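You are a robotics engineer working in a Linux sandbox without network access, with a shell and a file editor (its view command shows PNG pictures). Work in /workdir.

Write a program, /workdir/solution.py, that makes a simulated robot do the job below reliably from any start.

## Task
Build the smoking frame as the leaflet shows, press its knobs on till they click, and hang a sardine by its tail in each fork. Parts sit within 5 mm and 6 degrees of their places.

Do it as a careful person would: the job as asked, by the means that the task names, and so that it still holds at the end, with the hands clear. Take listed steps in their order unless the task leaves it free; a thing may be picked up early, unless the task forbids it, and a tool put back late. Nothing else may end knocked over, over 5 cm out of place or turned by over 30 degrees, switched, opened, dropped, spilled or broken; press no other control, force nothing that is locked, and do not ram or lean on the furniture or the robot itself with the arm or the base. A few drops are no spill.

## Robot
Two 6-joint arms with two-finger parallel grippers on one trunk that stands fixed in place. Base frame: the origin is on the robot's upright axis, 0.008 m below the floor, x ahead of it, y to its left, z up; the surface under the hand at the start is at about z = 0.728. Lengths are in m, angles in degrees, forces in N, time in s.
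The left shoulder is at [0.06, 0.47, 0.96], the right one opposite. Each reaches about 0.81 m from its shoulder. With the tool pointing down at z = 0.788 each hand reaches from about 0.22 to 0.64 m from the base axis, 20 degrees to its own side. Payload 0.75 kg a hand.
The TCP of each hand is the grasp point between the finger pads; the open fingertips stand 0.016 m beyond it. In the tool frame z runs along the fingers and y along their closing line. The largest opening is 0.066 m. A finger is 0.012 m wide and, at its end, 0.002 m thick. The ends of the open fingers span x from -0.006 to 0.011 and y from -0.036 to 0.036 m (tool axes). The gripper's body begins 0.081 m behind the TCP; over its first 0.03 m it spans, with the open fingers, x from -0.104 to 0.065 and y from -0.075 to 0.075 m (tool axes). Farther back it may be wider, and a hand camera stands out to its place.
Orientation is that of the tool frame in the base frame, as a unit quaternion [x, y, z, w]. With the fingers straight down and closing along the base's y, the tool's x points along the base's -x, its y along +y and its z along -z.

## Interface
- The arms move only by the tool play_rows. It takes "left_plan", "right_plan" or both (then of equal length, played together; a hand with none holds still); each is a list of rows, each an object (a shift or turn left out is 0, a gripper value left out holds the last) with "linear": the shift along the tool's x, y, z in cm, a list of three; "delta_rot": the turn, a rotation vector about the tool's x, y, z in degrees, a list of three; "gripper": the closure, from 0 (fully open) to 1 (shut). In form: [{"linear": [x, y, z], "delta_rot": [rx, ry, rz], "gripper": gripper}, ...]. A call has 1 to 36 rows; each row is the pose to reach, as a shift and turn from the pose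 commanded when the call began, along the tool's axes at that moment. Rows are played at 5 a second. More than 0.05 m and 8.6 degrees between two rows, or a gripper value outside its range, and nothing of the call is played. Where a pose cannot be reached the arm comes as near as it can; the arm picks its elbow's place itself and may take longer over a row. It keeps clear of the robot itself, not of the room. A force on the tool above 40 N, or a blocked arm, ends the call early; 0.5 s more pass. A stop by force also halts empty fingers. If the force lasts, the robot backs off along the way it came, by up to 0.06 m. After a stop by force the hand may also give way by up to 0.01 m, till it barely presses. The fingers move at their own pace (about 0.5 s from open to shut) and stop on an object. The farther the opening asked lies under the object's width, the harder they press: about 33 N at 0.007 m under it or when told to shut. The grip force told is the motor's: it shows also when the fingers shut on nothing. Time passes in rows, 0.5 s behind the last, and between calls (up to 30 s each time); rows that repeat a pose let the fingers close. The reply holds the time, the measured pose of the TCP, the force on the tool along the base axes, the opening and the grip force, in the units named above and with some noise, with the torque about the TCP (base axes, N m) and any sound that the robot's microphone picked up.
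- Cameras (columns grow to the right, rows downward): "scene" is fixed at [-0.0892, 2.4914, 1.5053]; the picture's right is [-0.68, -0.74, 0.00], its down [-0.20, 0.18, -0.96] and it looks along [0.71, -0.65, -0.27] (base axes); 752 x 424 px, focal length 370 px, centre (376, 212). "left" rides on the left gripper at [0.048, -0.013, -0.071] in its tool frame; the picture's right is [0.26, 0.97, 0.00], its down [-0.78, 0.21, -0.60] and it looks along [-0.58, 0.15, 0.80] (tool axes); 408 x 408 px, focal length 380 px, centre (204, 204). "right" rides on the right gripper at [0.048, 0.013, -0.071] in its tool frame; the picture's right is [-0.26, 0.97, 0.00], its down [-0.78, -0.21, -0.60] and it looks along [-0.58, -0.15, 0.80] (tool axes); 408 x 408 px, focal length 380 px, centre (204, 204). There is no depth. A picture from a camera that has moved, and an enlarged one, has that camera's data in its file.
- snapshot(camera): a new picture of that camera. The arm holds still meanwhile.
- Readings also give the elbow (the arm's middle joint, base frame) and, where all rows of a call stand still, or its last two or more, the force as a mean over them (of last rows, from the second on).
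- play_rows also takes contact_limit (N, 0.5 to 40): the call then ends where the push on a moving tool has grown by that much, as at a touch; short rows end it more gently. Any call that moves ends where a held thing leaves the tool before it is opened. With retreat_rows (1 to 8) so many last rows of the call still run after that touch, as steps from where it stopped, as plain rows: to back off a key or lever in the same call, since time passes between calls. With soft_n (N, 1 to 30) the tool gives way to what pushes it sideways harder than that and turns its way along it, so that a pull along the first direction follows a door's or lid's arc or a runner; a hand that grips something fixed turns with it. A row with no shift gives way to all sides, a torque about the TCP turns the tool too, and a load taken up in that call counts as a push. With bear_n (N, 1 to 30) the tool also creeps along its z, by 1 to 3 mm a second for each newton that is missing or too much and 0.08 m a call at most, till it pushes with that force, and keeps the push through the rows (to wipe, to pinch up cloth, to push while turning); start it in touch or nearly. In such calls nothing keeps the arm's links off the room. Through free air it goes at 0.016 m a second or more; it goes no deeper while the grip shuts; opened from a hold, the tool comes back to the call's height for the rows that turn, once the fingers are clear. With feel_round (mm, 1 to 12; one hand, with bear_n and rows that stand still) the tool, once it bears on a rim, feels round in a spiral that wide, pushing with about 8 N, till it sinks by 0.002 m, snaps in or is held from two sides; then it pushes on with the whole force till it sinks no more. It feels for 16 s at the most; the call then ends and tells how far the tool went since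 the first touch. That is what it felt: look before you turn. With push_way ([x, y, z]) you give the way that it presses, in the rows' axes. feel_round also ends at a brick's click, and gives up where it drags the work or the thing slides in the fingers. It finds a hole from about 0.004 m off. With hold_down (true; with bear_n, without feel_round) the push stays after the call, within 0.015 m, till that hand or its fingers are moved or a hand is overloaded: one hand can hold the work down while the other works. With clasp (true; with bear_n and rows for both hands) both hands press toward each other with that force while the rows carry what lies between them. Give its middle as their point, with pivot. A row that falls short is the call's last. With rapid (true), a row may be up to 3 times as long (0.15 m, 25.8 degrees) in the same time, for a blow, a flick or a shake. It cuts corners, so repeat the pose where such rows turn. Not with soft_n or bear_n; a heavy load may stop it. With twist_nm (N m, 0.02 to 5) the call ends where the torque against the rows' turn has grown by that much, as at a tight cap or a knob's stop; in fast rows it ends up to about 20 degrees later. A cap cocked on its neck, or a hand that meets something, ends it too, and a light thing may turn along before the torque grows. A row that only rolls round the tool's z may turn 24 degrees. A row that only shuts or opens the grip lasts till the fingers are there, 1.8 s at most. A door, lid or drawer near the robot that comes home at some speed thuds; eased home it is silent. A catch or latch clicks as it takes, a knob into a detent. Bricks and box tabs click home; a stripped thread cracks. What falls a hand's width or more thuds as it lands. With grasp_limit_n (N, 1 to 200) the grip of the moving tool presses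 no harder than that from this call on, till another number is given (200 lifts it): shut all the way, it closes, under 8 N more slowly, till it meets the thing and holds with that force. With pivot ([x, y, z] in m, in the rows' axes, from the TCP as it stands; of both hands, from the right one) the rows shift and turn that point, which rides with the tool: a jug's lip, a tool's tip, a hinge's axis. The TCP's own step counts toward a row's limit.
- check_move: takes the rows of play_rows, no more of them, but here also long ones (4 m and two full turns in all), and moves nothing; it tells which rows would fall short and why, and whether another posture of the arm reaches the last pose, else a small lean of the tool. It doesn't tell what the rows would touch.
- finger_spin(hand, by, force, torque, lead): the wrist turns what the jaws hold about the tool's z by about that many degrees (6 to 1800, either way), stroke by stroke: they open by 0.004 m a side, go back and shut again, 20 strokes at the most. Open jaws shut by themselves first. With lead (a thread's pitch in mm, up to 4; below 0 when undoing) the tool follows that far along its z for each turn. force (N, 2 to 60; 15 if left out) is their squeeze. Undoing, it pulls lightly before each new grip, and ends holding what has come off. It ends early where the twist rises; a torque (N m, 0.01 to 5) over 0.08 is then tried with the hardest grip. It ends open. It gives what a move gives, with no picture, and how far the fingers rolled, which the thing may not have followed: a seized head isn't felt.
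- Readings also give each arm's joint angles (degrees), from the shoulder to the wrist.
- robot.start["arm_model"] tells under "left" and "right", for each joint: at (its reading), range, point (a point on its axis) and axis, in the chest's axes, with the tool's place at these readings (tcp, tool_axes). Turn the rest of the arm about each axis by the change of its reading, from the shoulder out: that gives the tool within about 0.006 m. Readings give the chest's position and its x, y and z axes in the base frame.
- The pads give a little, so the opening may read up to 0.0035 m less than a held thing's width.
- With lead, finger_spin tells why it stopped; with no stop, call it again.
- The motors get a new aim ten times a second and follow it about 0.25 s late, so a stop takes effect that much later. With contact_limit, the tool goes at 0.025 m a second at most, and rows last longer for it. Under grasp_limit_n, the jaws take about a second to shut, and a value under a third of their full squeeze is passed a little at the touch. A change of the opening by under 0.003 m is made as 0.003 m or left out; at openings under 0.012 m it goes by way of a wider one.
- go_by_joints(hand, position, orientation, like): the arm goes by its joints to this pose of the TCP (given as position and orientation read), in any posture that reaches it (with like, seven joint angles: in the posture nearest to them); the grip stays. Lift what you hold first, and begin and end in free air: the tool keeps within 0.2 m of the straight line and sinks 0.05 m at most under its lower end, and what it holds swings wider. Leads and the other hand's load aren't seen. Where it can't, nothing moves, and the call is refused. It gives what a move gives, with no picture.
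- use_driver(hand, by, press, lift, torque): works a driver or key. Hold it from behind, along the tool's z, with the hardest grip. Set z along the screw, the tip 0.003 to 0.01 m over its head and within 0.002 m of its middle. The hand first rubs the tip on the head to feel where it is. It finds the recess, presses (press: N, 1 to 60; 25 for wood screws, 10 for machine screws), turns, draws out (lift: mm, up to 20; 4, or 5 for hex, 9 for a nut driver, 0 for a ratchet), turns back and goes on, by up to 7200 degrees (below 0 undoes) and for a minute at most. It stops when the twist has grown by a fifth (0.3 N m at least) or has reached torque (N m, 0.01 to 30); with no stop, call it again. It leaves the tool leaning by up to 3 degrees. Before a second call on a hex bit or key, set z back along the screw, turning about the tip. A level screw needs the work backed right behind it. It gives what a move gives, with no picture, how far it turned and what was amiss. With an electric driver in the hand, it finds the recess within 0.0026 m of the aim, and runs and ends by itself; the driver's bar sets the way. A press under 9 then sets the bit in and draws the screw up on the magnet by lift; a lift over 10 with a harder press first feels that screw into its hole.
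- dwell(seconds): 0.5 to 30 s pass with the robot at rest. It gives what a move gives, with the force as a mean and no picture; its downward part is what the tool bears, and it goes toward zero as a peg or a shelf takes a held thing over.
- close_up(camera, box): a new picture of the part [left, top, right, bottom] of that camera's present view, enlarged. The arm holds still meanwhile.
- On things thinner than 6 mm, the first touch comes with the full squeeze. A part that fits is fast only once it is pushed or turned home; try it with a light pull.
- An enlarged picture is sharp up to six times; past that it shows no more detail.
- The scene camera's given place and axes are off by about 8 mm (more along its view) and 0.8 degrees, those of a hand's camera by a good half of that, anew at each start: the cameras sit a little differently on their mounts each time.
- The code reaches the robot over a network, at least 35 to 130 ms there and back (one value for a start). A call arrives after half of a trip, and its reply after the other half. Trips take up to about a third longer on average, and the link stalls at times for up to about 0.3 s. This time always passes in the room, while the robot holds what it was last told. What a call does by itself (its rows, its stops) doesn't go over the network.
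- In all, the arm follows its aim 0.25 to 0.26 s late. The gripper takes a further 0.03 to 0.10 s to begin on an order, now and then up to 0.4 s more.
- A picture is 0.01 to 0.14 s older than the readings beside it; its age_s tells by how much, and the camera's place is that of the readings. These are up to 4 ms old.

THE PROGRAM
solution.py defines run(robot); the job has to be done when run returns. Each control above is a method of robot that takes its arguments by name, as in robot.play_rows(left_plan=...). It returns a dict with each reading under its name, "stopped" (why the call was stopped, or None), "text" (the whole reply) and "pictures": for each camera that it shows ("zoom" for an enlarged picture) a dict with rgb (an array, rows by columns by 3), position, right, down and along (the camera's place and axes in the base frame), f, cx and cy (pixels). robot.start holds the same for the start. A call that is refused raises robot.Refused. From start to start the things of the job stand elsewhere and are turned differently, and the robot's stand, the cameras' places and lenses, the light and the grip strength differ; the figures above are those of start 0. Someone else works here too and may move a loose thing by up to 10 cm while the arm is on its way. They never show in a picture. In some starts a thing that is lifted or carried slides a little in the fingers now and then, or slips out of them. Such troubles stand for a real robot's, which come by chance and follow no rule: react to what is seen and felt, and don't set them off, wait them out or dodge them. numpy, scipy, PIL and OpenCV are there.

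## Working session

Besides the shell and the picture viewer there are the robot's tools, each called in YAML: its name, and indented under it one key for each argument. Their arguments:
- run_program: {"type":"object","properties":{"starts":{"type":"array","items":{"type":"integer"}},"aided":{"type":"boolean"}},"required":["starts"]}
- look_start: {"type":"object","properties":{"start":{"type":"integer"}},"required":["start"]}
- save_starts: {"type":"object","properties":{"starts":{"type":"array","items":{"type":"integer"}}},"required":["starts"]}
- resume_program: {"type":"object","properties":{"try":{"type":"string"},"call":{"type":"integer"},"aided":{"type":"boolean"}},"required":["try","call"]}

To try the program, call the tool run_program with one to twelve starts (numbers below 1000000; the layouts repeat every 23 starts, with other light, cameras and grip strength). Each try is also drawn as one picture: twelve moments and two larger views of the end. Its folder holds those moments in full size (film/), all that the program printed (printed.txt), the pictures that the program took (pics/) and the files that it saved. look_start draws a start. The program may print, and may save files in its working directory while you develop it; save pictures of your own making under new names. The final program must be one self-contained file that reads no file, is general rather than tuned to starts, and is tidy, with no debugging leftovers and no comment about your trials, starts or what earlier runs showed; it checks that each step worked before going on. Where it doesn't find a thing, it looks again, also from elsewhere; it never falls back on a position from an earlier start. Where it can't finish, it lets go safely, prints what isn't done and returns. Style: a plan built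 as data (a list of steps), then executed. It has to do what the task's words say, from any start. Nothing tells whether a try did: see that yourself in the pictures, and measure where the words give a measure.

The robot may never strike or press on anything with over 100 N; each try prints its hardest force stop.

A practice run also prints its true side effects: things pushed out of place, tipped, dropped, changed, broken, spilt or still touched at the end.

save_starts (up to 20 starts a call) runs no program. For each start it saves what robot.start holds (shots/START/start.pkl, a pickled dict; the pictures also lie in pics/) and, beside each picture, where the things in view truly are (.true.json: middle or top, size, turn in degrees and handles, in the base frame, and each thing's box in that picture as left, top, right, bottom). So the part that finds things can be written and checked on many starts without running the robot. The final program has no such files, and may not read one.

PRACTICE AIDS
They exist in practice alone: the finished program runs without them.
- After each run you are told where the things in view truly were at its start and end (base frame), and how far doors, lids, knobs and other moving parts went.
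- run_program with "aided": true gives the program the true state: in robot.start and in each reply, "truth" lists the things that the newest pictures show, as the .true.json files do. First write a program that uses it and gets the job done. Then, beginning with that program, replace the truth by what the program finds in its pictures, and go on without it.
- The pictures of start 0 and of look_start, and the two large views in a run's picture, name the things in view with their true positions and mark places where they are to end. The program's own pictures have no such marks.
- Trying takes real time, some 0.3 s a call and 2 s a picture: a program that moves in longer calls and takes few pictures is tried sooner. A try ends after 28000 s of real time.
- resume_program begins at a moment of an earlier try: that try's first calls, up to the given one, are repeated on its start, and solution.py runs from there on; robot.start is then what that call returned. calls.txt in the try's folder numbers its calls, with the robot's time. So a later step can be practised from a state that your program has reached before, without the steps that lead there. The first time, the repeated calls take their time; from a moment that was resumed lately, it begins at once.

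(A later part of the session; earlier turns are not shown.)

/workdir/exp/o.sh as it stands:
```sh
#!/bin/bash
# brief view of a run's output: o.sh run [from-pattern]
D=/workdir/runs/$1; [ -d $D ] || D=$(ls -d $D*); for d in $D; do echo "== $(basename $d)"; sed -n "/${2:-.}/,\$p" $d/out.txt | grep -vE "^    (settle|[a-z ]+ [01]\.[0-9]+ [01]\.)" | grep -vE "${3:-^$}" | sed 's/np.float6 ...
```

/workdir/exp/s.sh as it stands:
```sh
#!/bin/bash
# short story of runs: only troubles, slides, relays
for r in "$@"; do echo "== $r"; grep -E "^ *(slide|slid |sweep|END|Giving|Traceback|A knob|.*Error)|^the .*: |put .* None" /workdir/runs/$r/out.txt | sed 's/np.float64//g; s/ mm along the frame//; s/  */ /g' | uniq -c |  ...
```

run_program:
  starts: [4001,4002,4003,4004,4005,4006,4007,4008,4009]
  aided: true

```text
start 4001: the program ran to its end; ended at 2428 s after 1076 calls; force stops 0; side effects: none; picture: runs/053_start4001/film.png
truly, at the start (base frame, m): frame base middle [0.675, -0.181, 0.739], turned -19.0 degrees; frame post middle [0.334, 0.34, 0.738], turned -11.0 degrees; drip trough middle [0.461, 0.08, 0.732], turned -175.0 degrees; frame post middle [0.267, -0.428, 0.738], turned 172.0 degrees; drip trough middle [0.405, -0.17, 0.732], turned -102.0 degrees; fork bar middle [0.308, -0.038, 0.74], turned -96.0 degrees; brined sardine middle [0.509, 0.311, 0.74], turned -87.0 degrees; brined sardine middle [0.569, 0.261, 0.74], turned 85.0 degrees; brined sardine middle [0.635, 0.257, 0.74], turned 88.0 degrees; brined sardine middle [0.403, -0.417, 0.74], turned -96.0 degrees; brined sardine middle [0.468, -0.427, 0.74], turned -101.0 degrees; brined sardine middle [0.638, -0.43, 0.73], turned 87.0 degrees; lock knob middle [0.401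, 0.268, 0.736], turned -68.0 degrees; brining board middle [0.468, -0.426, 0.725], turned -99.0 degrees; bar rest middle [0.328, -0.04, 0.727], turned -96.0 degrees; post cradle middle [0.268, -0.415, 0.729], turned -98.0 degrees
truly, at the end (base frame, m): frame base middle [0.495, -0.106, 0.739], turned -73.0 degrees; frame post middle [0.468, 0.085, 0.846], turned 178.0 degrees; drip trough middle [0.459, -0.027, 0.74], turned 107.0 degrees; frame post middle [0.58, -0.278, 0.846], turned 41.0 degrees; drip trough middle [0.511, -0.19, 0.74], turned -73.0 degrees; brined sardine middle [0.503, -0.073, 0.875], turned 95.0 degrees; brined sardine middle [0.469, 0.038, 0.875], turned 89.0 degrees; brined sardine middle [0.483, -0.019, 0.875], turned -132.0 degrees; brined sardine middle [0.554, -0.239, 0.875], turned -56.0 degrees; brined sardine middle [0.537, -0.184, 0.875], turned 67.0 degrees; brined sardine middle [0.517, -0.129, 0.875], turned 106.0 degrees

start 4002: the program ran to its end; ended at 1776 s after 789 calls; force stops 0; side effects: none; picture: runs/053_start4002/film.png
truly, at the start (base frame, m): frame base middle [0.582, -0.128, 0.737], turned -98.0 degrees; frame post middle [0.342, 0.222, 0.737], turned -10.0 degrees; drip trough middle [0.467, -0.031, 0.731], turned -93.0 degrees; frame post middle [0.311, -0.454, 0.737], turned 177.0 degrees; drip trough middle [0.408, -0.248, 0.731], turned -86.0 degrees; fork bar middle [0.321, -0.115, 0.738], turned -93.0 degrees; brined sardine middle [0.463, 0.325, 0.738], turned 76.0 degrees; brined sardine middle [0.55, 0.246, 0.738], turned 88.0 degrees; brined sardine middle [0.616, 0.246, 0.738], turned 91.0 degrees; brined sardine middle [0.494, -0.532, 0.738], turned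 -72.0 degrees; brined sardine middle [0.558, -0.515, 0.738], turned -77.0 degrees; brined sardine middle [0.691, -0.49, 0.732], turned -165.0 degrees; lock knob middle [0.473, 0.085, 0.734], turned 166.0 degrees; post cradle middle [0.339, 0.21, 0.728], turned -100.0 degrees; bar rest middle [0.342, -0.116, 0.726], turned -93.0 degrees; brining board middle [0.55, 0.244, 0.724], turned -90.0 degrees
truly, at the end (base frame, m): frame base middle [0.582, -0.128, 0.737], turned -98.0 degrees; drip trough middle [0.583, -0.041, 0.739], turned -98.0 degrees; drip trough middle [0.559, -0.212, 0.739], turned -98.0 degrees; fork bar middle [0.588, -0.129, 0.942], turned -98.0 degrees; brined sardine middle [0.618, 0.013, 0.873], turned -44.0 degrees; brined sardine middle [0.586, -0.217, 0.873], turned 164.0 degrees; brined sardine middle [0.591, -0.159, 0.873], turned -97.0 degrees; brined sardine middle [0.61, -0.044, 0.873], turned -28.0 degrees; brined sardine middle [0.596, -0.101, 0.874], turned -161.0 degrees; brined sardine middle [0.578, -0.274, 0.873], turned -48.0 degrees; lock knob middle [0.584, -0.321, 0.961], turned 9.0 degrees

start 4003: the program ran to its end; ended at 1948 s after 867 calls; force stops 0; side effects: none; picture: runs/053_start4003/film.png
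truly, at the start (base frame, m): frame base middle [0.536, 0.065, 0.737], turned -90.0 degrees; frame post middle [0.341, 0.451, 0.736], turned -12.0 degrees; drip trough middle [0.414, 0.168, 0.73], turned -97.0 degrees; frame post middle [0.282, -0.312, 0.736], turned -176.0 degrees; drip trough middle [0.416, -0.042, 0.73], turned -96.0 degrees; fork bar middle [0.322, 0.063, 0.738], turned -92.0 degrees; brined sardine middle [0.497, 0.48, 0.738], turned -93.0 degrees; brined sardine middle [0.567, 0.448, 0.738], turned 90.0 degrees; brined sardine middle [0.624, 0.516, 0.738], turned 96.0 degrees; brined sardine middle [0.451, -0.337, 0.738], turned -85.0 degrees; brined sardine middle [0.517, -0.335, 0.738], turned -90.0 degrees; brined sardine middle [0.663, -0.338, 0.732], turned -11.0 degrees; lock knob middle [0.44, 0.291, 0.734], turned -58.0 degrees; lock knob middle [0.356, -0.186, 0.734], turned -174.0 degrees; bar rest middle [0.342, 0.063, 0.725], turned -92.0 degrees; post cradle middle [0.28, -0.299, 0.727], turned -86.0 degrees
truly, at the end (base frame, m): frame base middle [0.484, 0.044, 0.737], turned -85.0 degrees; frame post middle [0.498, 0.236, 0.844], turned 166.0 degrees; drip trough middle [0.468, 0.129, 0.738], turned -85.0 degrees; frame post middle [0.532, -0.143, 0.844], turned 41.0 degrees; drip trough middle [0.483, -0.041, 0.738], turned -85.0 degrees; fork bar middle [0.491, 0.045, 0.942], turned -85.0 degrees; brined sardine middle [0.489, 0.19, 0.873], turned 83.0 degrees; brined sardine middle [0.494, 0.074, 0.873], turned -163.0 degrees; brined sardine middle [0.494, 0.132, 0.873], turned 145.0 degrees; brined sardine middle [0.501, 0.017, 0.873], turned -16.0 degrees; brined sardine middle [0.509, -0.041, 0.873], turned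 20.0 degrees; brined sardine middle [0.514, -0.099, 0.873], turned 58.0 degrees; lock knob middle [0.496, 0.236, 0.96], turned 17.0 degrees; lock knob middle [0.53, -0.143, 0.96], turned 127.0 degrees

start 4004: the program ran to its end; ended at 2133 s after 889 calls; force stops 0; side effects: none; picture: runs/053_start4004/film.png
truly, at the start (base frame, m): frame base middle [0.551, -0.026, 0.738], turned 97.0 degrees; frame post middle [0.313, 0.351, 0.738], turned -11.0 degrees; drip trough middle [0.416, 0.08, 0.732], turned -88.0 degrees; frame post middle [0.316, -0.351, 0.738], turned 175.0 degrees; drip trough middle [0.419, -0.102, 0.732], turned -93.0 degrees; fork bar middle [0.325, -0.011, 0.74], turned -91.0 degrees; brined sardine middle [0.469, 0.352, 0.739], turned 76.0 degrees; brined sardine middle [0.537, 0.335, 0.739], turned 85.0 degrees; brined sardine middle [0.603, 0.332, 0.739], turned 88.0 degrees; brined sardine middle [0.478, -0.445, 0.739], turned -98.0 degrees; brined sardine middle [0.566, -0.437, 0.739], turned 98.0 degrees; brined sardine middle [0.663, -0.417, 0.733], turned 96.0 degrees; lock knob middle [0.383, 0.248, 0.735], turned -82.0 degrees; lock knob middle [0.38, -0.25, 0.735], turned -102.0 degrees; post cradle middle [0.316, -0.338, 0.729], turned -95.0 degrees; brining board middle [0.551, -0.373, 0.725], turned -85.0 degrees
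truly, at the end (base frame, m): frame base middle [0.551, -0.026, 0.738], turned 97.0 degrees; frame post middle [0.497, 0.159, 0.845], turned 147.0 degrees; drip trough middle [0.549, 0.061, 0.74], turned -83.0 degrees; drip trough middle [0.57, -0.111, 0.74], turned -83.0 degrees; fork bar middle [0.543, -0.027, 0.943], turned 97.0 degrees; brined sardine middle [0.515, 0.115, 0.874], turned 169.0 degrees; brined sardine middle [0.522, 0.058, 0.874], turned -179.0 degrees; brined sardine middle [0.543, -0.115, 0.874], turned -166.0 degrees; brined sardine middle [0.536, -0.057, 0.874], turned -170.0 degrees; brined sardine middle [0.53, 0.0, 0.874], turned -179.0 degrees; lock knob middle [0.497, 0.159, 0.962], turned -19.0 degrees

start 4005: the program ran to its end; ended at 1863 s after 838 calls; force stops 0; side effects: none; picture: runs/053_start4005/film.png
truly, at the start (base frame, m): frame base middle [0.519, -0.101, 0.74], turned -92.0 degrees; frame post middle [0.31, 0.262, 0.739], turned -8.0 degrees; drip trough middle [0.404, 0.006, 0.733], turned -88.0 degrees; frame post middle [0.263, -0.434, 0.739], turned -171.0 degrees; drip trough middle [0.384, -0.214, 0.733], turned 78.0 degrees; fork bar middle [0.294, -0.098, 0.741], turned -93.0 degrees; brined sardine middle [0.461, 0.269, 0.741], turned 79.0 degrees; brined sardine middle [0.525, 0.254, 0.741], turned 74.0 degrees; brined sardine middle [0.589, 0.238, 0.741], turned 77.0 degrees; brined sardine middle [0.41, -0.448, 0.741], turned -92.0 degrees; brined sardine middle [0.548, -0.48, 0.741], turned 104.0 degrees; brined sardine middle [0.69, -0.435, 0.731], turned -75.0 degrees; lock knob middle [0.362, 0.176, 0.737], turned -92.0 degrees; lock knob middle [0.34, -0.365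, 0.737], turned 147.0 degrees; post cradle middle [0.26, -0.422, 0.73], turned -81.0 degrees; post cradle middle [0.307, 0.25, 0.73], turned -98.0 degrees
truly, at the end (base frame, m): frame base middle [0.519, -0.101, 0.74], turned -92.0 degrees; drip trough middle [0.512, -0.014, 0.741], turned -92.0 degrees; frame post middle [0.544, -0.292, 0.847], turned 38.0 degrees; drip trough middle [0.507, -0.186, 0.741], turned 89.0 degrees; fork bar middle [0.527, -0.101, 0.945], turned -92.0 degrees; brined sardine middle [0.536, -0.131, 0.876], turned 7.0 degrees; brined sardine middle [0.54, -0.015, 0.876], turned -3.0 degrees; brined sardine middle [0.542, 0.043, 0.876], turned 9.0 degrees; brined sardine middle [0.535, -0.189, 0.876], turned -3.0 degrees; brined sardine middle [0.533, -0.247, 0.876], turned 14.0 degrees; brined sardine middle [0.536, -0.073, 0.876], turned -7.0 degrees; lock knob middle [0.555, 0.088, 0.963], turned -138.0 degrees; lock knob middle [0.543, -0.292, 0.963], turned 72.0 degrees

start 4006: the program ran to its end; ended at 2103 s after 895 calls; force stops 0; side effects: none; picture: runs/053_start4006/film.png
truly, at the start (base frame, m): frame base middle [0.585, -0.077, 0.744], turned -96.0 degrees; frame post middle [0.403, 0.323, 0.743], turned -5.0 degrees; drip trough middle [0.49, 0.059, 0.737], turned -93.0 degrees; frame post middle [0.326, -0.39, 0.743], turned 175.0 degrees; drip trough middle [0.459, -0.172, 0.737], turned -95.0 degrees; fork bar middle [0.378, -0.04, 0.745], turned -96.0 degrees; brined sardine middle [0.551, 0.303, 0.745], turned 95.0 degrees; brined sardine middle [0.617, 0.305, 0.745], turned 90.0 degrees; brined sardine middle [0.702, 0.32, 0.745], turned -110.0 degrees; brined sardine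 middle [0.463, -0.478, 0.745], turned -124.0 degrees; brined sardine middle [0.566, -0.431, 0.745], turned -100.0 degrees; brined sardine middle [0.683, -0.405, 0.736], turned 84.0 degrees; lock knob middle [0.447, 0.224, 0.741], turned -90.0 degrees; lock knob middle [0.435, -0.312, 0.741], turned 29.0 degrees; bar rest middle [0.398, -0.042, 0.732], turned -96.0 degrees; post cradle middle [0.326, -0.377, 0.734], turned -95.0 degrees
truly, at the end (base frame, m): frame base middle [0.581, -0.076, 0.744], turned -94.0 degrees; frame post middle [0.626, 0.111, 0.851], turned 161.0 degrees; drip trough middle [0.576, 0.011, 0.745], turned -94.0 degrees; frame post middle [0.596, -0.268, 0.851], turned 15.0 degrees; drip trough middle [0.563, -0.16, 0.745], turned -94.0 degrees; fork bar middle [0.587, -0.077, 0.949], turned -95.0 degrees; brined sardine middle [0.61, 0.067, 0.88], turned -62.0 degrees; brined sardine middle [0.605, 0.009, 0.88], turned -40.0 degrees; brined sardine middle [0.595, -0.048, 0.88], turned 153.0 degrees; brined sardine middle [0.591, -0.164, 0.88], turned -76.0 degrees; brined sardine middle [0.587, -0.222, 0.88], turned -116.0 degrees; brined sardine middle [0.596, -0.106, 0.88], turned -80.0 degrees; lock knob middle [0.624, 0.111, 0.967], turned -88.0 degrees; lock knob middle [0.595, -0.268, 0.967], turned 99.0 degrees

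start 4007: the program ran to its end; ended at 2053 s after 833 calls; force stops 0; side effects: none; picture: runs/053_start4007/film.png
truly, at the start (base frame, m): frame base middle [0.501, 0.022, 0.734], turned 77.0 degrees; frame post middle [0.279, 0.39, 0.734], turned -6.0 degrees; drip trough middle [0.362, 0.146, 0.728], turned -96.0 degrees; frame post middle [0.255, -0.31, 0.734], turned 178.0 degrees; drip trough middle [0.353, -0.066, 0.728], turned -93.0 degrees; fork bar middle [0.269, 0.046, 0.735], turned -93.0 degrees; brined sardine middle [0.419, 0.371, 0.735], turned 92.0 degrees; brined sardine middle [0.49, 0.419, 0.735], turned -92.0 degrees; brined sardine middle [0.551, 0.369, 0.735], turned 90.0 degrees; brined sardine middle [0.446, -0.371, 0.735], turned -75.0 degrees; brined sardine middle [0.51, -0.357, 0.735], turned -80.0 degrees; brined sardine middle [0.59, -0.373, 0.735], turned 105.0 degrees; lock knob middle [0.322, -0.252, 0.731], turned -88.0 degrees; bar rest middle [0.29, 0.045, 0.723], turned -93.0 degrees; brining board middle [0.485, 0.368, 0.721], turned -91.0 degrees; post cradle middle [0.277, 0.378, 0.725], turned -96.0 degrees
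truly, at the end (base frame, m): frame base middle [0.544, 0.015, 0.734], turned 90.0 degrees; frame post middle [0.514, 0.205, 0.841], turned -160.0 degrees; drip trough middle [0.554, 0.101, 0.736], turned -90.0 degrees; drip trough middle [0.552, -0.07, 0.736], turned -90.0 degrees; fork bar middle [0.538, 0.015, 0.939], turned 90.0 degrees; brined sardine middle [0.53, 0.044, 0.87], turned 179.0 degrees; brined sardine middle [0.531, 0.102, 0.87], turned 176.0 degrees; brined sardine middle [0.528, 0.16, 0.87], turned 176.0 degrees; brined sardine middle [0.543, -0.072, 0.871], turned 177.0 degrees; brined sardine middle [0.527, -0.13, 0.87], turned 179.0 degrees; brined sardine middle [0.528, -0.014, 0.87], turned -178.0 degrees

start 4008: the program ran to its end; ended at 1836 s after 807 calls; force stops 0; side effects: none; picture: runs/053_start4008/film.png
truly, at the start (base frame, m): frame base middle [0.574, 0.001, 0.735], turned -87.0 degrees; frame post middle [0.311, 0.379, 0.734], turned 7.0 degrees; drip trough middle [0.446, 0.126, 0.728], turned -100.0 degrees; frame post middle [0.361, -0.384, 0.734], turned -170.0 degrees; drip trough middle [0.46, -0.114, 0.728], turned -82.0 degrees; fork bar middle [0.343, -0.001, 0.736], turned -88.0 degrees; brined sardine middle [0.472, 0.335, 0.736], turned 98.0 degrees; brined sardine middle [0.538, 0.34, 0.736], turned 93.0 degrees; brined sardine middle [0.604, 0.346, 0.736], turned 96.0 degrees; brined sardine middle [0.547, -0.389, 0.736], turned -73.0 degrees; brined sardine middle [0.611, -0.374, 0.736], turned -78.0 degrees; brined sardine middle [0.766, -0.384, 0.73], turned -14.0 degrees; lock knob middle [0.385, 0.304, 0.732], turned -68.0 degrees; lock knob middle [0.42, -0.283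, 0.732], turned -151.0 degrees; bar rest middle [0.364, -0.001, 0.723], turned -88.0 degrees; post cradle middle [0.358, -0.372, 0.725], turned -80.0 degrees
truly, at the end (base frame, m): frame base middle [0.507, 0.011, 0.735], turned -107.0 degrees; frame post middle [0.591, 0.184, 0.842], turned 122.0 degrees; drip trough middle [0.522, 0.096, 0.736], turned -107.0 degrees; frame post middle [0.481, -0.18, 0.842], turned -2.0 degrees; drip trough middle [0.474, -0.068, 0.736], turned -107.0 degrees; fork bar middle [0.513, 0.009, 0.94], turned -107.0 degrees; brined sardine middle [0.566, 0.145, 0.871], turned -176.0 degrees; brined sardine middle [0.529, 0.034, 0.871], turned 149.0 degrees; brined sardine middle [0.549, 0.089, 0.871], turned 139.0 degrees; brined sardine middle [0.482, -0.133, 0.871], turned -176.0 degrees; brined sardine middle [0.494, -0.076, 0.871], turned 148.0 degrees; brined sardine middle [0.514, -0.022, 0.871], turned -176.0 degrees; lock knob middle [0.59, 0.184, 0.958], turned -139.0 degrees; lock knob middle [0.48, -0.179, 0.958], turned -93.0 degrees

start 4009: the program ran to its end; ended at 2191 s after 971 calls; force stops 0; side effects: none; picture: runs/053_start4009/film.png
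truly, at the start (base frame, m): frame base middle [0.571, 0.262, 0.746], turned -83.0 degrees; frame post middle [0.316, 0.629, 0.746], turned 3.0 degrees; drip trough middle [0.435, 0.416, 0.74], turned -87.0 degrees; frame post middle [0.354, -0.106, 0.746], turned -171.0 degrees; drip trough middle [0.45, 0.149, 0.74], turned -90.0 degrees; fork bar middle [0.344, 0.269, 0.748], turned -89.0 degrees; brined sardine middle [0.499, 0.633, 0.747], turned 101.0 degrees; brined sardine middle [0.565, 0.642, 0.747], turned 96.0 degrees; brined sardine middle [0.63, 0.651, 0.747], turned 99.0 degrees; brined sardine middle [0.527, -0.163, 0.747], turned 119.0 degrees; brined sardine middle [0.586, -0.114, 0.747], turned -75.0 degrees; brined sardine middle [0.649, -0.094, 0.747], turned -72.0 degrees; lock knob middle [0.409, 0.611, 0.743], turned -87.0 degrees; clamp strip middle [0.497, -0.537, 0.744], turned 1.0 degrees; strip rest middle [0.499, -0.618, 0.734], turned -89.0 degrees; bar rest middle [0.364, 0.269, 0.735], turned -89.0 degrees
truly, at the end (base frame, m): frame base middle [0.571, 0.262, 0.746], turned -83.0 degrees; frame post middle [0.578, 0.454, 0.853], turned -172.0 degrees; drip trough middle [0.549, 0.345, 0.748], turned -83.0 degrees; frame post middle [0.623, 0.077, 0.853], turned -77.0 degrees; drip trough middle [0.572, 0.174, 0.748], turned -83.0 degrees; fork bar middle [0.577, 0.263, 0.951], turned -83.0 degrees; brined sardine middle [0.57, 0.408, 0.882], turned 4.0 degrees; brined sardine middle [0.578, 0.35, 0.882], turned -2.0 degrees; brined sardine middle [0.591, 0.235, 0.882], turned 10.0 degrees; brined sardine middle [0.584, 0.293, 0.882], turned 11.0 degrees; brined sardine middle [0.598, 0.177, 0.882], turned 9.0 degrees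; brined sardine middle [0.601, 0.119, 0.883], turned 22.0 degrees
```

```bash
cd /workdir && exp/s.sh 053_start400{1..9} 2>&1 | cut -c1-170 | tail -70; cat exp/hung.py | cut -c1-200
```

```text
END 789 cpu 271
== 053_start4003
 sweep 19 131
 slide right post 22.3 [-7. 0. 57.] [-60. 0.] [ 28. 46. 96. -45. -28. 29.] call 306
 slid [0.5292 0.0652 0.7162] -98.76935979398712
 sweep 6 342
 slide left post 15.8 [-7. 0. 57.] [-60. 0.] [ 18. 39. 113. -27. -33. 15.] call 342
 slid [0.4828 0.0425 0.7188] -83.62269096085728
 sweep 6 388
END 867 cpu 301
== 053_start4004
 sweep 19 109
 put 0 right None call 291
 put -87 left None call 674
 slide right sardine 5.3 [-68. 6. 6.] [-20.6664 43.5691] [ 8. 67. 45. 146. -66. -72.] call 743
 slid [ 0.5892 -0.3966 0.7331] 95.29382028538791
 sweep 4 781
END 889 cpu 332
== 053_start4005
 sweep 19 115
 put -29 left None call 657
 slide PUSH right sardine 4.9 [-21. 11. 32.] [ 7. 55. 66. -3. 24. 5.] call 707
 sweep 5 726
 sweep 5 736
END 838 cpu 304
== 053_start4006
 sweep 19 121
 slide left post 39.2 [-6. 2. 57.] [-60. 0.] [ 24. 57. 70. -83. -27. 65.] call 212
 slid [ 0.5951 -0.0789 0.723 ] -90.1935383536429
 sweep 6 245
 slide right sardine 4.7 [-61. 5. 10.] [-43.3715 -4.4292] [ -8. 62. 55. 34. 54. -66.] call 648
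 slid [ 0.683 -0.412 0.7367] 83.292975224987
 sweep 5 673
 put -29 right None call 681
 slide PUSH left sardine 4.7 [-20. 13. 30.] [11. 59. 57. 2. 30. -3.] call 737
 sweep 5 759
 sweep 5 769
 put -29 left None call 778
END 895 cpu 341
== 053_start4007
 sweep 19 122
 slide right post 5.3 [-6. 2. 57.] [-60. 0.] [ 42. 36. 129. 5. -44. -1.] call 424
 slid [0.5503 0.0292 0.7159] 91.3650775520652
 sweep 6 466
END 833 cpu 327
== 053_start4008
 sweep 18 111
 slide right post 31.1 [-6. -2. 57.] [-60. -0.] [ 17. 51. 87. -70. -33. 47.] call 263
 slid [0.5083 0.0079 0.7132] -107.250944594624
 sweep 6 307
 put 29 right None call 678
END 807 cpu 285
== 053_start4009
 sweep 19 115
 put 145 right None call 557
 slide left sardine 2.4 [-24. 2. 12.] [-0.6353 -7.2571] [-16. 60. 50. 1. 62. 83.] call 608
 slid [0.585 0.6485 0.7469] 98.14610675035425
 sweep 5 638
 slide right sardine 4.3 [53. -2. 12.] [14.2249 8.5206] [25. 63. 46. 15. 62. 93.] call 695
 slid [ 0.5134 -0.1151 0.7465] -75.18082532887543
 sweep 5 733
 put 145 right None call 741
 slide PUSH right sardine 5.3 [-19. 11. 30.] [34. 65. 45. -3. 27. 3.] call 805
 sweep 6 829
 sweep 6 843
 slide right sardine 2.7 [-32. -2. 12.] [15.7667 -8.2228] [ 40. 61. 48. -16. 61. -91.] call 847
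 slid [ 0.541 -0.1646 0.7469] -41.45356023176709
 sweep 4 876
 put 145 right None call 885
END 971 cpu 339
"""hung fish over time, in the bar's frame"""
import sys; sys.path.insert(0,'/workdir')
from off import *
import collections
for run in sys.argv[1:]:
    log,_=load(run);bar=None;H=collections.defaultdict(list);print('==',run)
    for e in log:
        T=((e['reply'] or {}).get('truth') or [])
        for t in T:
            if t['name']=='fork bar': bar=flat_pose(*t['centre'],t['yaw']*DEG)@pose((0,.022,-.006));bt=t['tilt']
        for t in T:
            if 'sardine' in t['name'] and bar is not None and bar[2,3]>.85:
                p=apply(inv(bar),t['centre'])*1000
                if abs(p[2]+65)<12 and -70<p[1]<10 and abs(p[0])<170:
                    k=min(FORKS,key=lambda f:abs(f-p[0]));v=(round(p[0]-k),round(p[1]),round(p[2]),round(wrap(t['yaw']-yaw_of(bar)/DEG-90,180)),round(t['tilt']))
                    if not H[k] or np.abs(np.subtract(H[k][-1][2],v)).max()>1: H[k].append((e['n'],round(e['reply'].get('time_s',0)),v))
    for k,h in H.items(): print(k,' '.join(f'{n}:{",".join(map(str,v))}' for n,t,v in h))
```

```bash
cd /workdir && python exp/hung.py 053_start4007 053_start4004 048_start3003 052_start2003 2>&1 | cut -c1-330; exp/o.sh 053_start4007 2>&1 | grep -A26 "sardine at -87 try 0.5" | cut -c1-120 | head -70
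```

```text
== 053_start4007
-145 494:5,-31,-54,-11,67 495:3,-20,-54,-10,73 496:1,-9,-58,-9,78 503:1,-13,-60,13,89 504:1,-13,-63,10,91 505:0,-11,-63,2,91 546:-1,-12,-63,-4,91 553:0,-12,-63,-6,91 554:-1,-11,-63,-8,91 555:0,-11,-63,9,91 613:0,-10,-63,0,90 614:-1,-11,-63,54,90 659:0,-12,-63,19,91 661:1,-11,-63,43,90 662:0,-14,-63,-4,91 663:1,-13,-63,4,91 664:0
145 546:-5,-20,-54,11,72 547:-2,-8,-58,11,77 553:-1,-14,-62,17,88 554:-1,-15,-63,-10,91 555:0,-14,-63,11,91 613:-1,-12,-63,11,90 614:0,-13,-63,25,90 659:0,-13,-63,8,91 660:-1,-12,-63,-10,90 662:0,-14,-63,0,91 665:0,-13,-63,3,91 673:1,-13,-63,7,91 674:0,-12,-63,-2,91 675:1,-12,-63,19,90 676:0,-12,-63,1,90 677:0,-12,-63,11,90 740:
-87 602:0,-3,-54,-2,71 612:1,-14,-59,-6,89 613:0,-15,-63,-19,90 614:-1,-15,-63,63,90 659:0,-16,-63,40,90 660:0,-16,-63,87,90 661:1,-18,-62,-38,90 662:0,-22,-62,-52,90 663:0,-22,-62,-68,90 664:0,-22,-62,62,90 665:0,-26,-62,-2,91 673:0,-24,-62,-1,91 674:0,-19,-62,54,90 675:0,-21,-62,30,90 676:0,-23,-62,2,90 677:0,-24,-62,13,90 740
87 653:-1,-2,-56,0,71 659:0,-15,-63,-8,89 660:0,-16,-63,-59,90 661:1,-19,-62,-41,90 662:1,-22,-62,15,90 664:0,-22,-62,53,90 665:0,-27,-62,-1,91 674:0,-28,-62,-10,91 675:0,-14,-62,-2,88 676:1,-17,-63,-14,89 677:1,-17,-63,-9,89 740:0,-19,-63,1,91 741:0,-18,-63,-1,91 785:0,-15,-63,1,91 786:0,-15,-63,-4,91
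-29 733:0,-2,-57,0,71 740:2,-13,-61,-18,88 741:1,-16,-63,25,92 742:0,-14,-63,-7,92 777:0,-13,-63,0,91 784:1,-12,-63,7,91 785:0,-11,-63,-8,91 786:0,-12,-63,2,91
29 778:-1,-1,-55,0,71 784:0,-11,-61,-11,88 785:0,-15,-63,0,91
== 053_start4004
-145 487:2,-22,-55,-10,73 488:2,-11,-57,-10,78 495:0,-13,-63,2,89 496:0,-14,-63,6,89 541:0,-14,-63,4,89 547:0,-14,-63,2,89 548:0,-13,-63,6,91 549:-1,-11,-64,-7,91 593:-1,-11,-64,-3,91 594:-1,-12,-64,-5,91 595:0,-12,-64,-3,91 601:0,-12,-64,8,91 603:0,-12,-64,-1,91 653:0,-12,-63,7,91 654:-1,-11,-63,-4,90 655:0,-11,-63,7,91 724:0,-
145 537:-4,-32,-55,12,67 539:-5,-21,-55,11,73 540:-4,-10,-58,11,78 547:-4,-13,-61,47,88 548:0,-15,-63,-1,91 549:-1,-12,-64,-2,91 550:-1,-12,-64,4,91 593:-1,-12,-64,-3,91 595:-1,-13,-64,-1,91 601:0,-13,-64,2,91 602:-1,-12,-64,0,91 603:-1,-13,-64,-5,91 653:0,-13,-63,4,91 654:-1,-12,-63,-5,90 655:-1,-12,-63,10,91 724:0,-13,-63,6,91
87 594:-1,-2,-57,0,72 601:1,-15,-63,16,90 602:-1,-15,-63,-4,91 603:-1,-15,-63,-6,91 654:0,-13,-63,-20,90 655:0,-13,-63,-12,91 724:0,-13,-63,-1,91 725:0,-12,-63,16,90 726:0,-13,-63,-6,91 813:0,-13,-63,-3,91 814:0,-13,-63,18,91 815:0,-13,-63,-6,91 825:0,-12,-63,-4,91 826:0,-12,-63,-6,90
-29 637:0,-40,-54,1,67 644:0,-32,-54,0,67 646:0,-21,-54,0,73 647:0,-9,-57,-1,78 653:1,-14,-60,2,90 654:0,-14,-62,9,90 655:0,-14,-62,-16,90 724:0,-13,-63,-4,91 725:0,-12,-63,8,91 726:0,-12,-63,-8,91 813:0,-12,-63,-3,91 814:0,-12,-63,8,91 815:0,-12,-63,-2,91 825:0,-11,-63,7,91 826:0,-11,-63,3,90
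-87 714:1,-2,-54,-1,73 724:1,-12,-61,-15,89 725:-1,-13,-62,-2,91 726:-1,-13,-62,-7,91 813:-1,-14,-63,1,91 814:0,-12,-63,4,91 825:0,-11,-63,-11,91 826:0,-11,-63,7,91
29 814:-1,-3,-55,-1,71 824:0,-12,-61,-6,89 825:-1,-12,-63,-18,91 826:-1,-12,-63,-6,90
== 048_start3003
-145 422:0,-65,-57,50,90 429:0,-55,-57,0,91 430:1,-45,-58,-3,91 431:1,-36,-58,23,91 432:0,-26,-58,21,91 433:0,-17,-59,13,91 443:1,-12,-61,-18,91 444:0,-14,-62,3,89 445:0,-13,-63,-5,89 485:0,-12,-63,-1,89 487:-1,-13,-63,8,89 515:-1,-13,-63,-12,89 525:-1,-13,-63,6,89 526:-1,-12,-63,11,89 555:1,-11,-63,-5,89 556:1,-11,-63,9,89 557:
145 465:3,-66,-55,14,91 472:0,-58,-59,-25,91 473:-1,-57,-58,14,91 474:0,-47,-58,-14,91 475:0,-37,-58,-2,91 476:0,-28,-59,-7,91 477:0,-19,-59,-5,91 485:0,-13,-62,4,91 486:-1,-14,-63,-8,90 487:0,-12,-63,-1,89 515:0,-11,-63,-7,89 525:0,-10,-63,-1,89 526:0,-10,-63,-3,90 554:0,-11,-63,1,89 555:0,-13,-63,13,89 556:0,-13,-63,-11,89 557
-87 504:-1,-66,-56,-59,90 511:0,-55,-58,10,92 512:0,-45,-58,9,92 513:-1,-36,-58,10,92 514:0,-26,-60,11,92 515:-1,-17,-60,8,92 524:0,-13,-62,-7,92 525:-1,-16,-62,-42,90 526:-1,-16,-62,-37,90 554:-1,-16,-62,-5,89 555:0,-14,-63,11,89 556:0,-13,-63,-12,89 557:-1,-12,-63,-3,88 558:0,-12,-63,1,89 562:0,-12,-63,7,89 563:0,-12,-63,4,89 
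87 547:1,-61,-57,35,91 554:1,-54,-62,-70,91 555:2,-49,-62,-38,95 556:2,-42,-62,-20,98 557:2,-35,-62,-10,102 558:2,-29,-61,-5,106 565:3,-63,-63,-5,107 573:-2,-66,-60,-45,92 579:0,-56,-60,-36,91 580:1,-47,-60,-38,91 581:2,-37,-61,-29,92 582:2,-29,-61,-23,93 583:2,-17,-62,-22,93 590:-2,-17,-62,45,91 591:1,-17,-62,71,90 592:0,-17,-6
-29 628:-1,-61,-56,-32,90 635:-1,-55,-58,8,92 636:-1,-54,-59,31,92 637:0,-45,-59,12,92 638:-1,-36,-60,23,92 639:0,-27,-59,13,92 640:0,-17,-60,14,92 646:0,-11,-61,0,93 647:0,-14,-63,-43,90 648:0,-14,-63,1,89 649:0,-14,-63,4,89 713:0,-13,-63,-2,89 714:0,-13,-63,1,89 722:0,-13,-63,-2,89 723:0,-13,-63,1,88 724:-1,-11,-63,-2,90
29 704:1,-64,-56,24,91 711:0,-54,-59,6,93 712:0,-45,-58,2,93 713:1,-34,-58,0,93 714:0,-26,-59,-1,93 715:0,-15,-59,-1,93 722:1,-12,-62,-12,92 723:-1,-15,-63,10,89 724:-1,-14,-63,0,89
== 052_start2003
-145 255:6,-32,-54,-9,68 257:2,-22,-55,-9,73 258:1,-10,-57,-8,78 265:-1,-14,-62,72,90 266:0,-14,-63,-8,91 315:0,-13,-63,-5,91 330:0,-12,-63,2,91 331:0,-12,-63,-3,91 378:0,-12,-63,-8,91 379:0,-12,-63,2,91 380:0,-12,-63,5,91 381:0,-12,-63,-1,91 385:0,-12,-63,8,90 386:0,-12,-63,69,90 434:0,-12,-63,-8,90 435:0,-11,-63,-15,90 436:0,-
145 309:-3,-41,-54,9,67 316:-3,-9,-58,8,78 329:0,-14,-62,19,89 330:0,-16,-62,-23,90 331:0,-17,-62,-4,91 378:0,-17,-62,-2,91 381:0,-16,-63,7,91 382:0,-15,-63,4,91 383:0,-15,-63,-7,90 384:-1,-13,-63,-1,91 385:-1,-11,-63,-7,90 386:0,-11,-63,-3,90 434:-1,-11,-63,-49,90 435:-1,-10,-63,17,90 436:0,-12,-63,3,91 439:0,-13,-63,1,92 440:0
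87 378:-1,-2,-57,2,71 384:-1,-14,-61,-3,89 385:0,-15,-63,-16,90 386:-1,-14,-63,-31,90 434:0,-15,-63,29,90 435:0,-14,-63,-18,90 436:-1,-15,-63,-6,91 439:0,-16,-63,-3,92 440:0,-13,-63,1,91 441:0,-13,-63,11,91 514:-1,-13,-63,-10,91 515:0,-12,-63,2,91 516:-1,-12,-63,-3,91 517:0,-12,-63,3,91 519:-1,-12,-63,0,91 520:-1,-12,-63,-8,91 5
-29 428:0,-21,-54,1,73 429:1,-11,-57,1,78 439:0,-13,-63,-5,89 440:-1,-14,-63,-22,90 441:0,-14,-63,40,90 514:-1,-14,-63,-17,91 515:0,-14,-63,-5,91 516:0,-14,-63,1,91 517:0,-13,-63,4,91 518:0,-13,-63,2,91 520:-1,-12,-63,-8,91 521:-1,-12,-63,-1,91 522:0,-11,-63,-4,90 523:0,-12,-63,2,91 637:0,-12,-63,-2,91 638:0,-12,-63,7,91 639:-1,
29 516:0,3,-55,-2,67 522:-2,-12,-60,1,89 523:0,-15,-63,-2,91 637:-1,-14,-63,-12,91 638:0,-14,-63,4,91 639:-1,-13,-63,-10,91 645:-1,-11,-63,-11,91 646:0,-11,-63,21,90 647:0,-12,-63,-50,90 648:0,-16,-63,4,92 649:0,-14,-63,1,91
-87 638:0,-4,-55,-1,71 645:0,-12,-62,-12,88 646:0,-15,-63,21,90 647:0,-16,-63,35,90 648:0,-22,-62,-4,91 649:0,-22,-62,4,91 650:0,-21,-62,1,91
the sardine at -87 try 0.5 call 561
 fit 567 sardine [-1.1 0.3 0.2 0. 0. 0.4] 0.81
 shut 33.3
 put -87 right ((2.6), ([ 57., 56., 84., 64., -68., -34.])) call 573
 fit 585 anchor [ 0.2 -0.5 0.5 0.3 -0.1 -0.1] 0.79
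 fit 585 sardine [-0.7 -0.5 -1.5 -1.4 0.6 -0.5] 0.76
 fit 598 anchor [-1.6 -0. -0.1 -0.1 0.1 -0.1] 0.77
 fit 598 sardine [-0.8 -1.9 0. -0.6 -0.4 -0.5] 0.69
 hover off 2.0 0.9
 lag 1.9 [-1.2 -0.2 -1.4] [1.5 1.1 1.7]
 lag 1.1 [-0.3 0.4 -1.1] [1.1 1.6 1. ]
 fit 611 anchor [-0.3 -0.3 0.2 -0.3 0.1 0. ] 0.79
 fit 611 sardine [-0.1 0.5 -0.5 0.6 0.8 0.6] 0.69
 end off 1.5 [1.1 0.5 0.7]
 fit 620 anchor [ 0.6 -1. -0.4 0.4 -0.1 0.2] 0.71
 fit 620 sardine [-0.7 -1.6 -0.9 -1.4 0.1 -1.7] 0.77
 sits [-0.7 -1.6 -0.9 -1.4 0.1 -1.7]
the sardine at +87 try 0.5 call 620
 fit 626 sardine [-1.7 0.7 0.1 0. 0. 0.2] 0.83
 shut 33.8
 put 87 left ((2.2), ([ 55., 53., 92., 61., -70., -30.])) call 630
 fit 640 anchor [-0.1 -1. -0.6 -0.1 0.1 -0.2] 0.79
 fit 640 sardine [-1.4 -0.1 -0.9 -0.3 0.6 0.2] 0.69
 fit 650 anchor [-2.2 1.2 1. 0.3 0.1 -0.1] 0.72
 fit 650 sardine [ 0.5 -1.1 -0.2 0.2 0.3 -0.2] 0.82
 hover off 2.8 0.4
 lag -0.6 [0.5 0. 0.3] [ 1.3 -1.8 1.2]
--
the sardine at -87 try 0.5 call 807
 fit 812 anchor [-0.5 -0.8 1. -0.4 -0.2 0. ] 0.63
 fit 812 sardine [ -0.1 -12.6 0.8 -2.8 0.2 1.6] 0.75
 sits [ -0.1 -12.6 0.8 -2.8 0.2 1.6]
the sardine at +87 try 0.5 call 812
 fit 819 anchor [ 0.1 -1.1 -0.8 -0.1 0. 0.1] 0.8
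 fit 819 sardine [ 0.4 0.7 -0.7 -3.2 0.1 0.7] 0.77
 sits [ 0.4 0.7 -0.7 -3.2 0.1 0.7]
the sardine at -29 try 0.5 call 819
 fit 825 anchor [-0.4 0.5 -0.4 -0.4 -0.1 -0.1] 0.73
 fit 825 sardine [-0.6 3.7 -1. -3.1 0.2 0.5] 0.7
 sits [-0.6 3.7 -1. -3.1 0.2 0.5]
the sardine at +29 try 0.5 call 825
 fit 830 anchor [ 0.3 -0.6 0.3 0.3 0. 0.1] 0.78
 fit 830 sardine [ 0.2 1.3 -0.7 -3.6 0. -1.9] 0.76
 sits [ 0.2 1.3 -0.7 -3.6 0. -1.9]
END 833 cpu 327
```

```bash
cd /workdir && ls runs/053_start4007/film* | head -30; python -c "
import cv2;im=cv2.imread('runs/053_start4007/film.png');print(im.shape)"
```

```text
runs/053_start4007/film.png

runs/053_start4007/film:
00_0s.png
01_56s.png
02_100s.png
03_175s.png
04_323s.png
05_504s.png
06_701s.png
07_966s.png
08_1202s.png
09_1483s.png
10_1739s.png
11_2053s.png
(1000, 1280, 3)
```

View /workdir/runs/053_start4007/film.png

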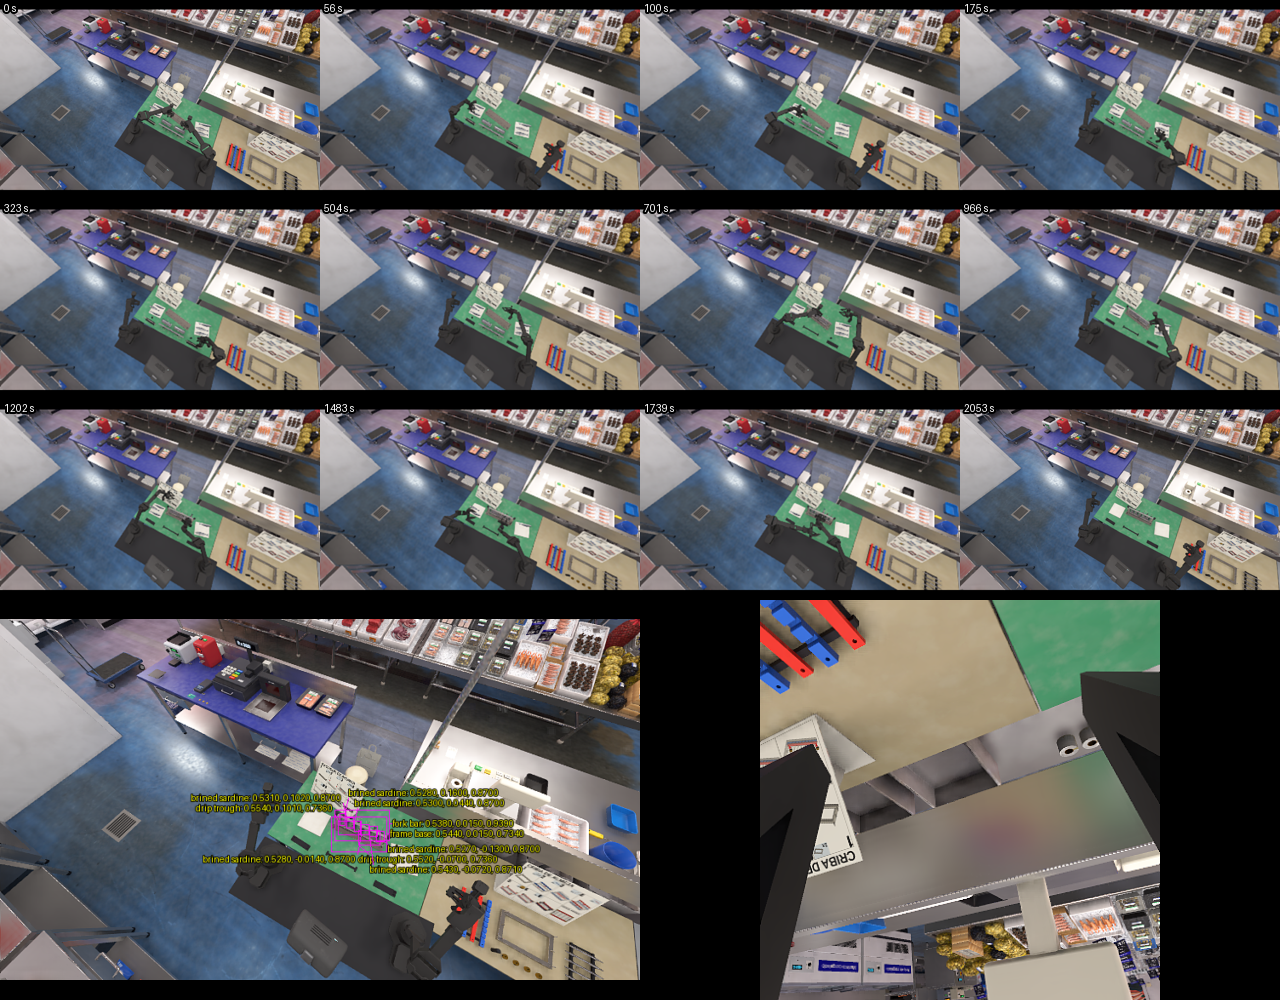

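```bash
cd /workdir && ls; ls start0/pics looks* 2>/dev/null | head -40; ls my | tr '\n' ' '; cat *.md NOTES* 2>/dev/null | head -30
```

```text
__pycache__
build.sh
dev.py
ed.py
exp
mont.py
my
off.py
pics
runs
shots
solution.py
src
start0
t1.py
t10.py
t11.py
t12.py
t2.py
t3.py
t4.py
t5.py
t6.py
t7.py
t8.py
t9.py
tab.py
start0/pics:
000_left.json
000_left.png
000_right.json
000_right.png
000_scene.json
000_scene.png
a.png a_bar.png a_base.png a_knob.png a_post.png a_sardine.png a_trough.png b.png c.png cal_014_start1.pkl cal_014_start7.pkl cal_014_start8.pkl carry.pkl f13.png fingers.pkl fit_post.pkl lay.pkl lay2.pkl lay_old.pkl m.png m2.png o.txt o1.txt o1b.pkl o2.txt o8.pkl o8b.pkl scenes.png src_023 src_024 src_024b src_025 src_026 src_029 src_034 src_035 src_036 src_037 src_040 src_047 src_052 src_fore stands.pkl starts.pkl sweep1.txt z13.png 
```

```bash
cd /workdir && ls pics | head -30; python -c "
import cv2,numpy as np
a=[cv2.resize(cv2.imread(f'start0/pics/000_{c}.png'),None,fx=2,fy=2,interpolation=cv2.INTER_CUBIC) for c in ('left','right')]
cv2.imwrite('my/a.png',np.hstack(a))"
```

```text
(no output)
```

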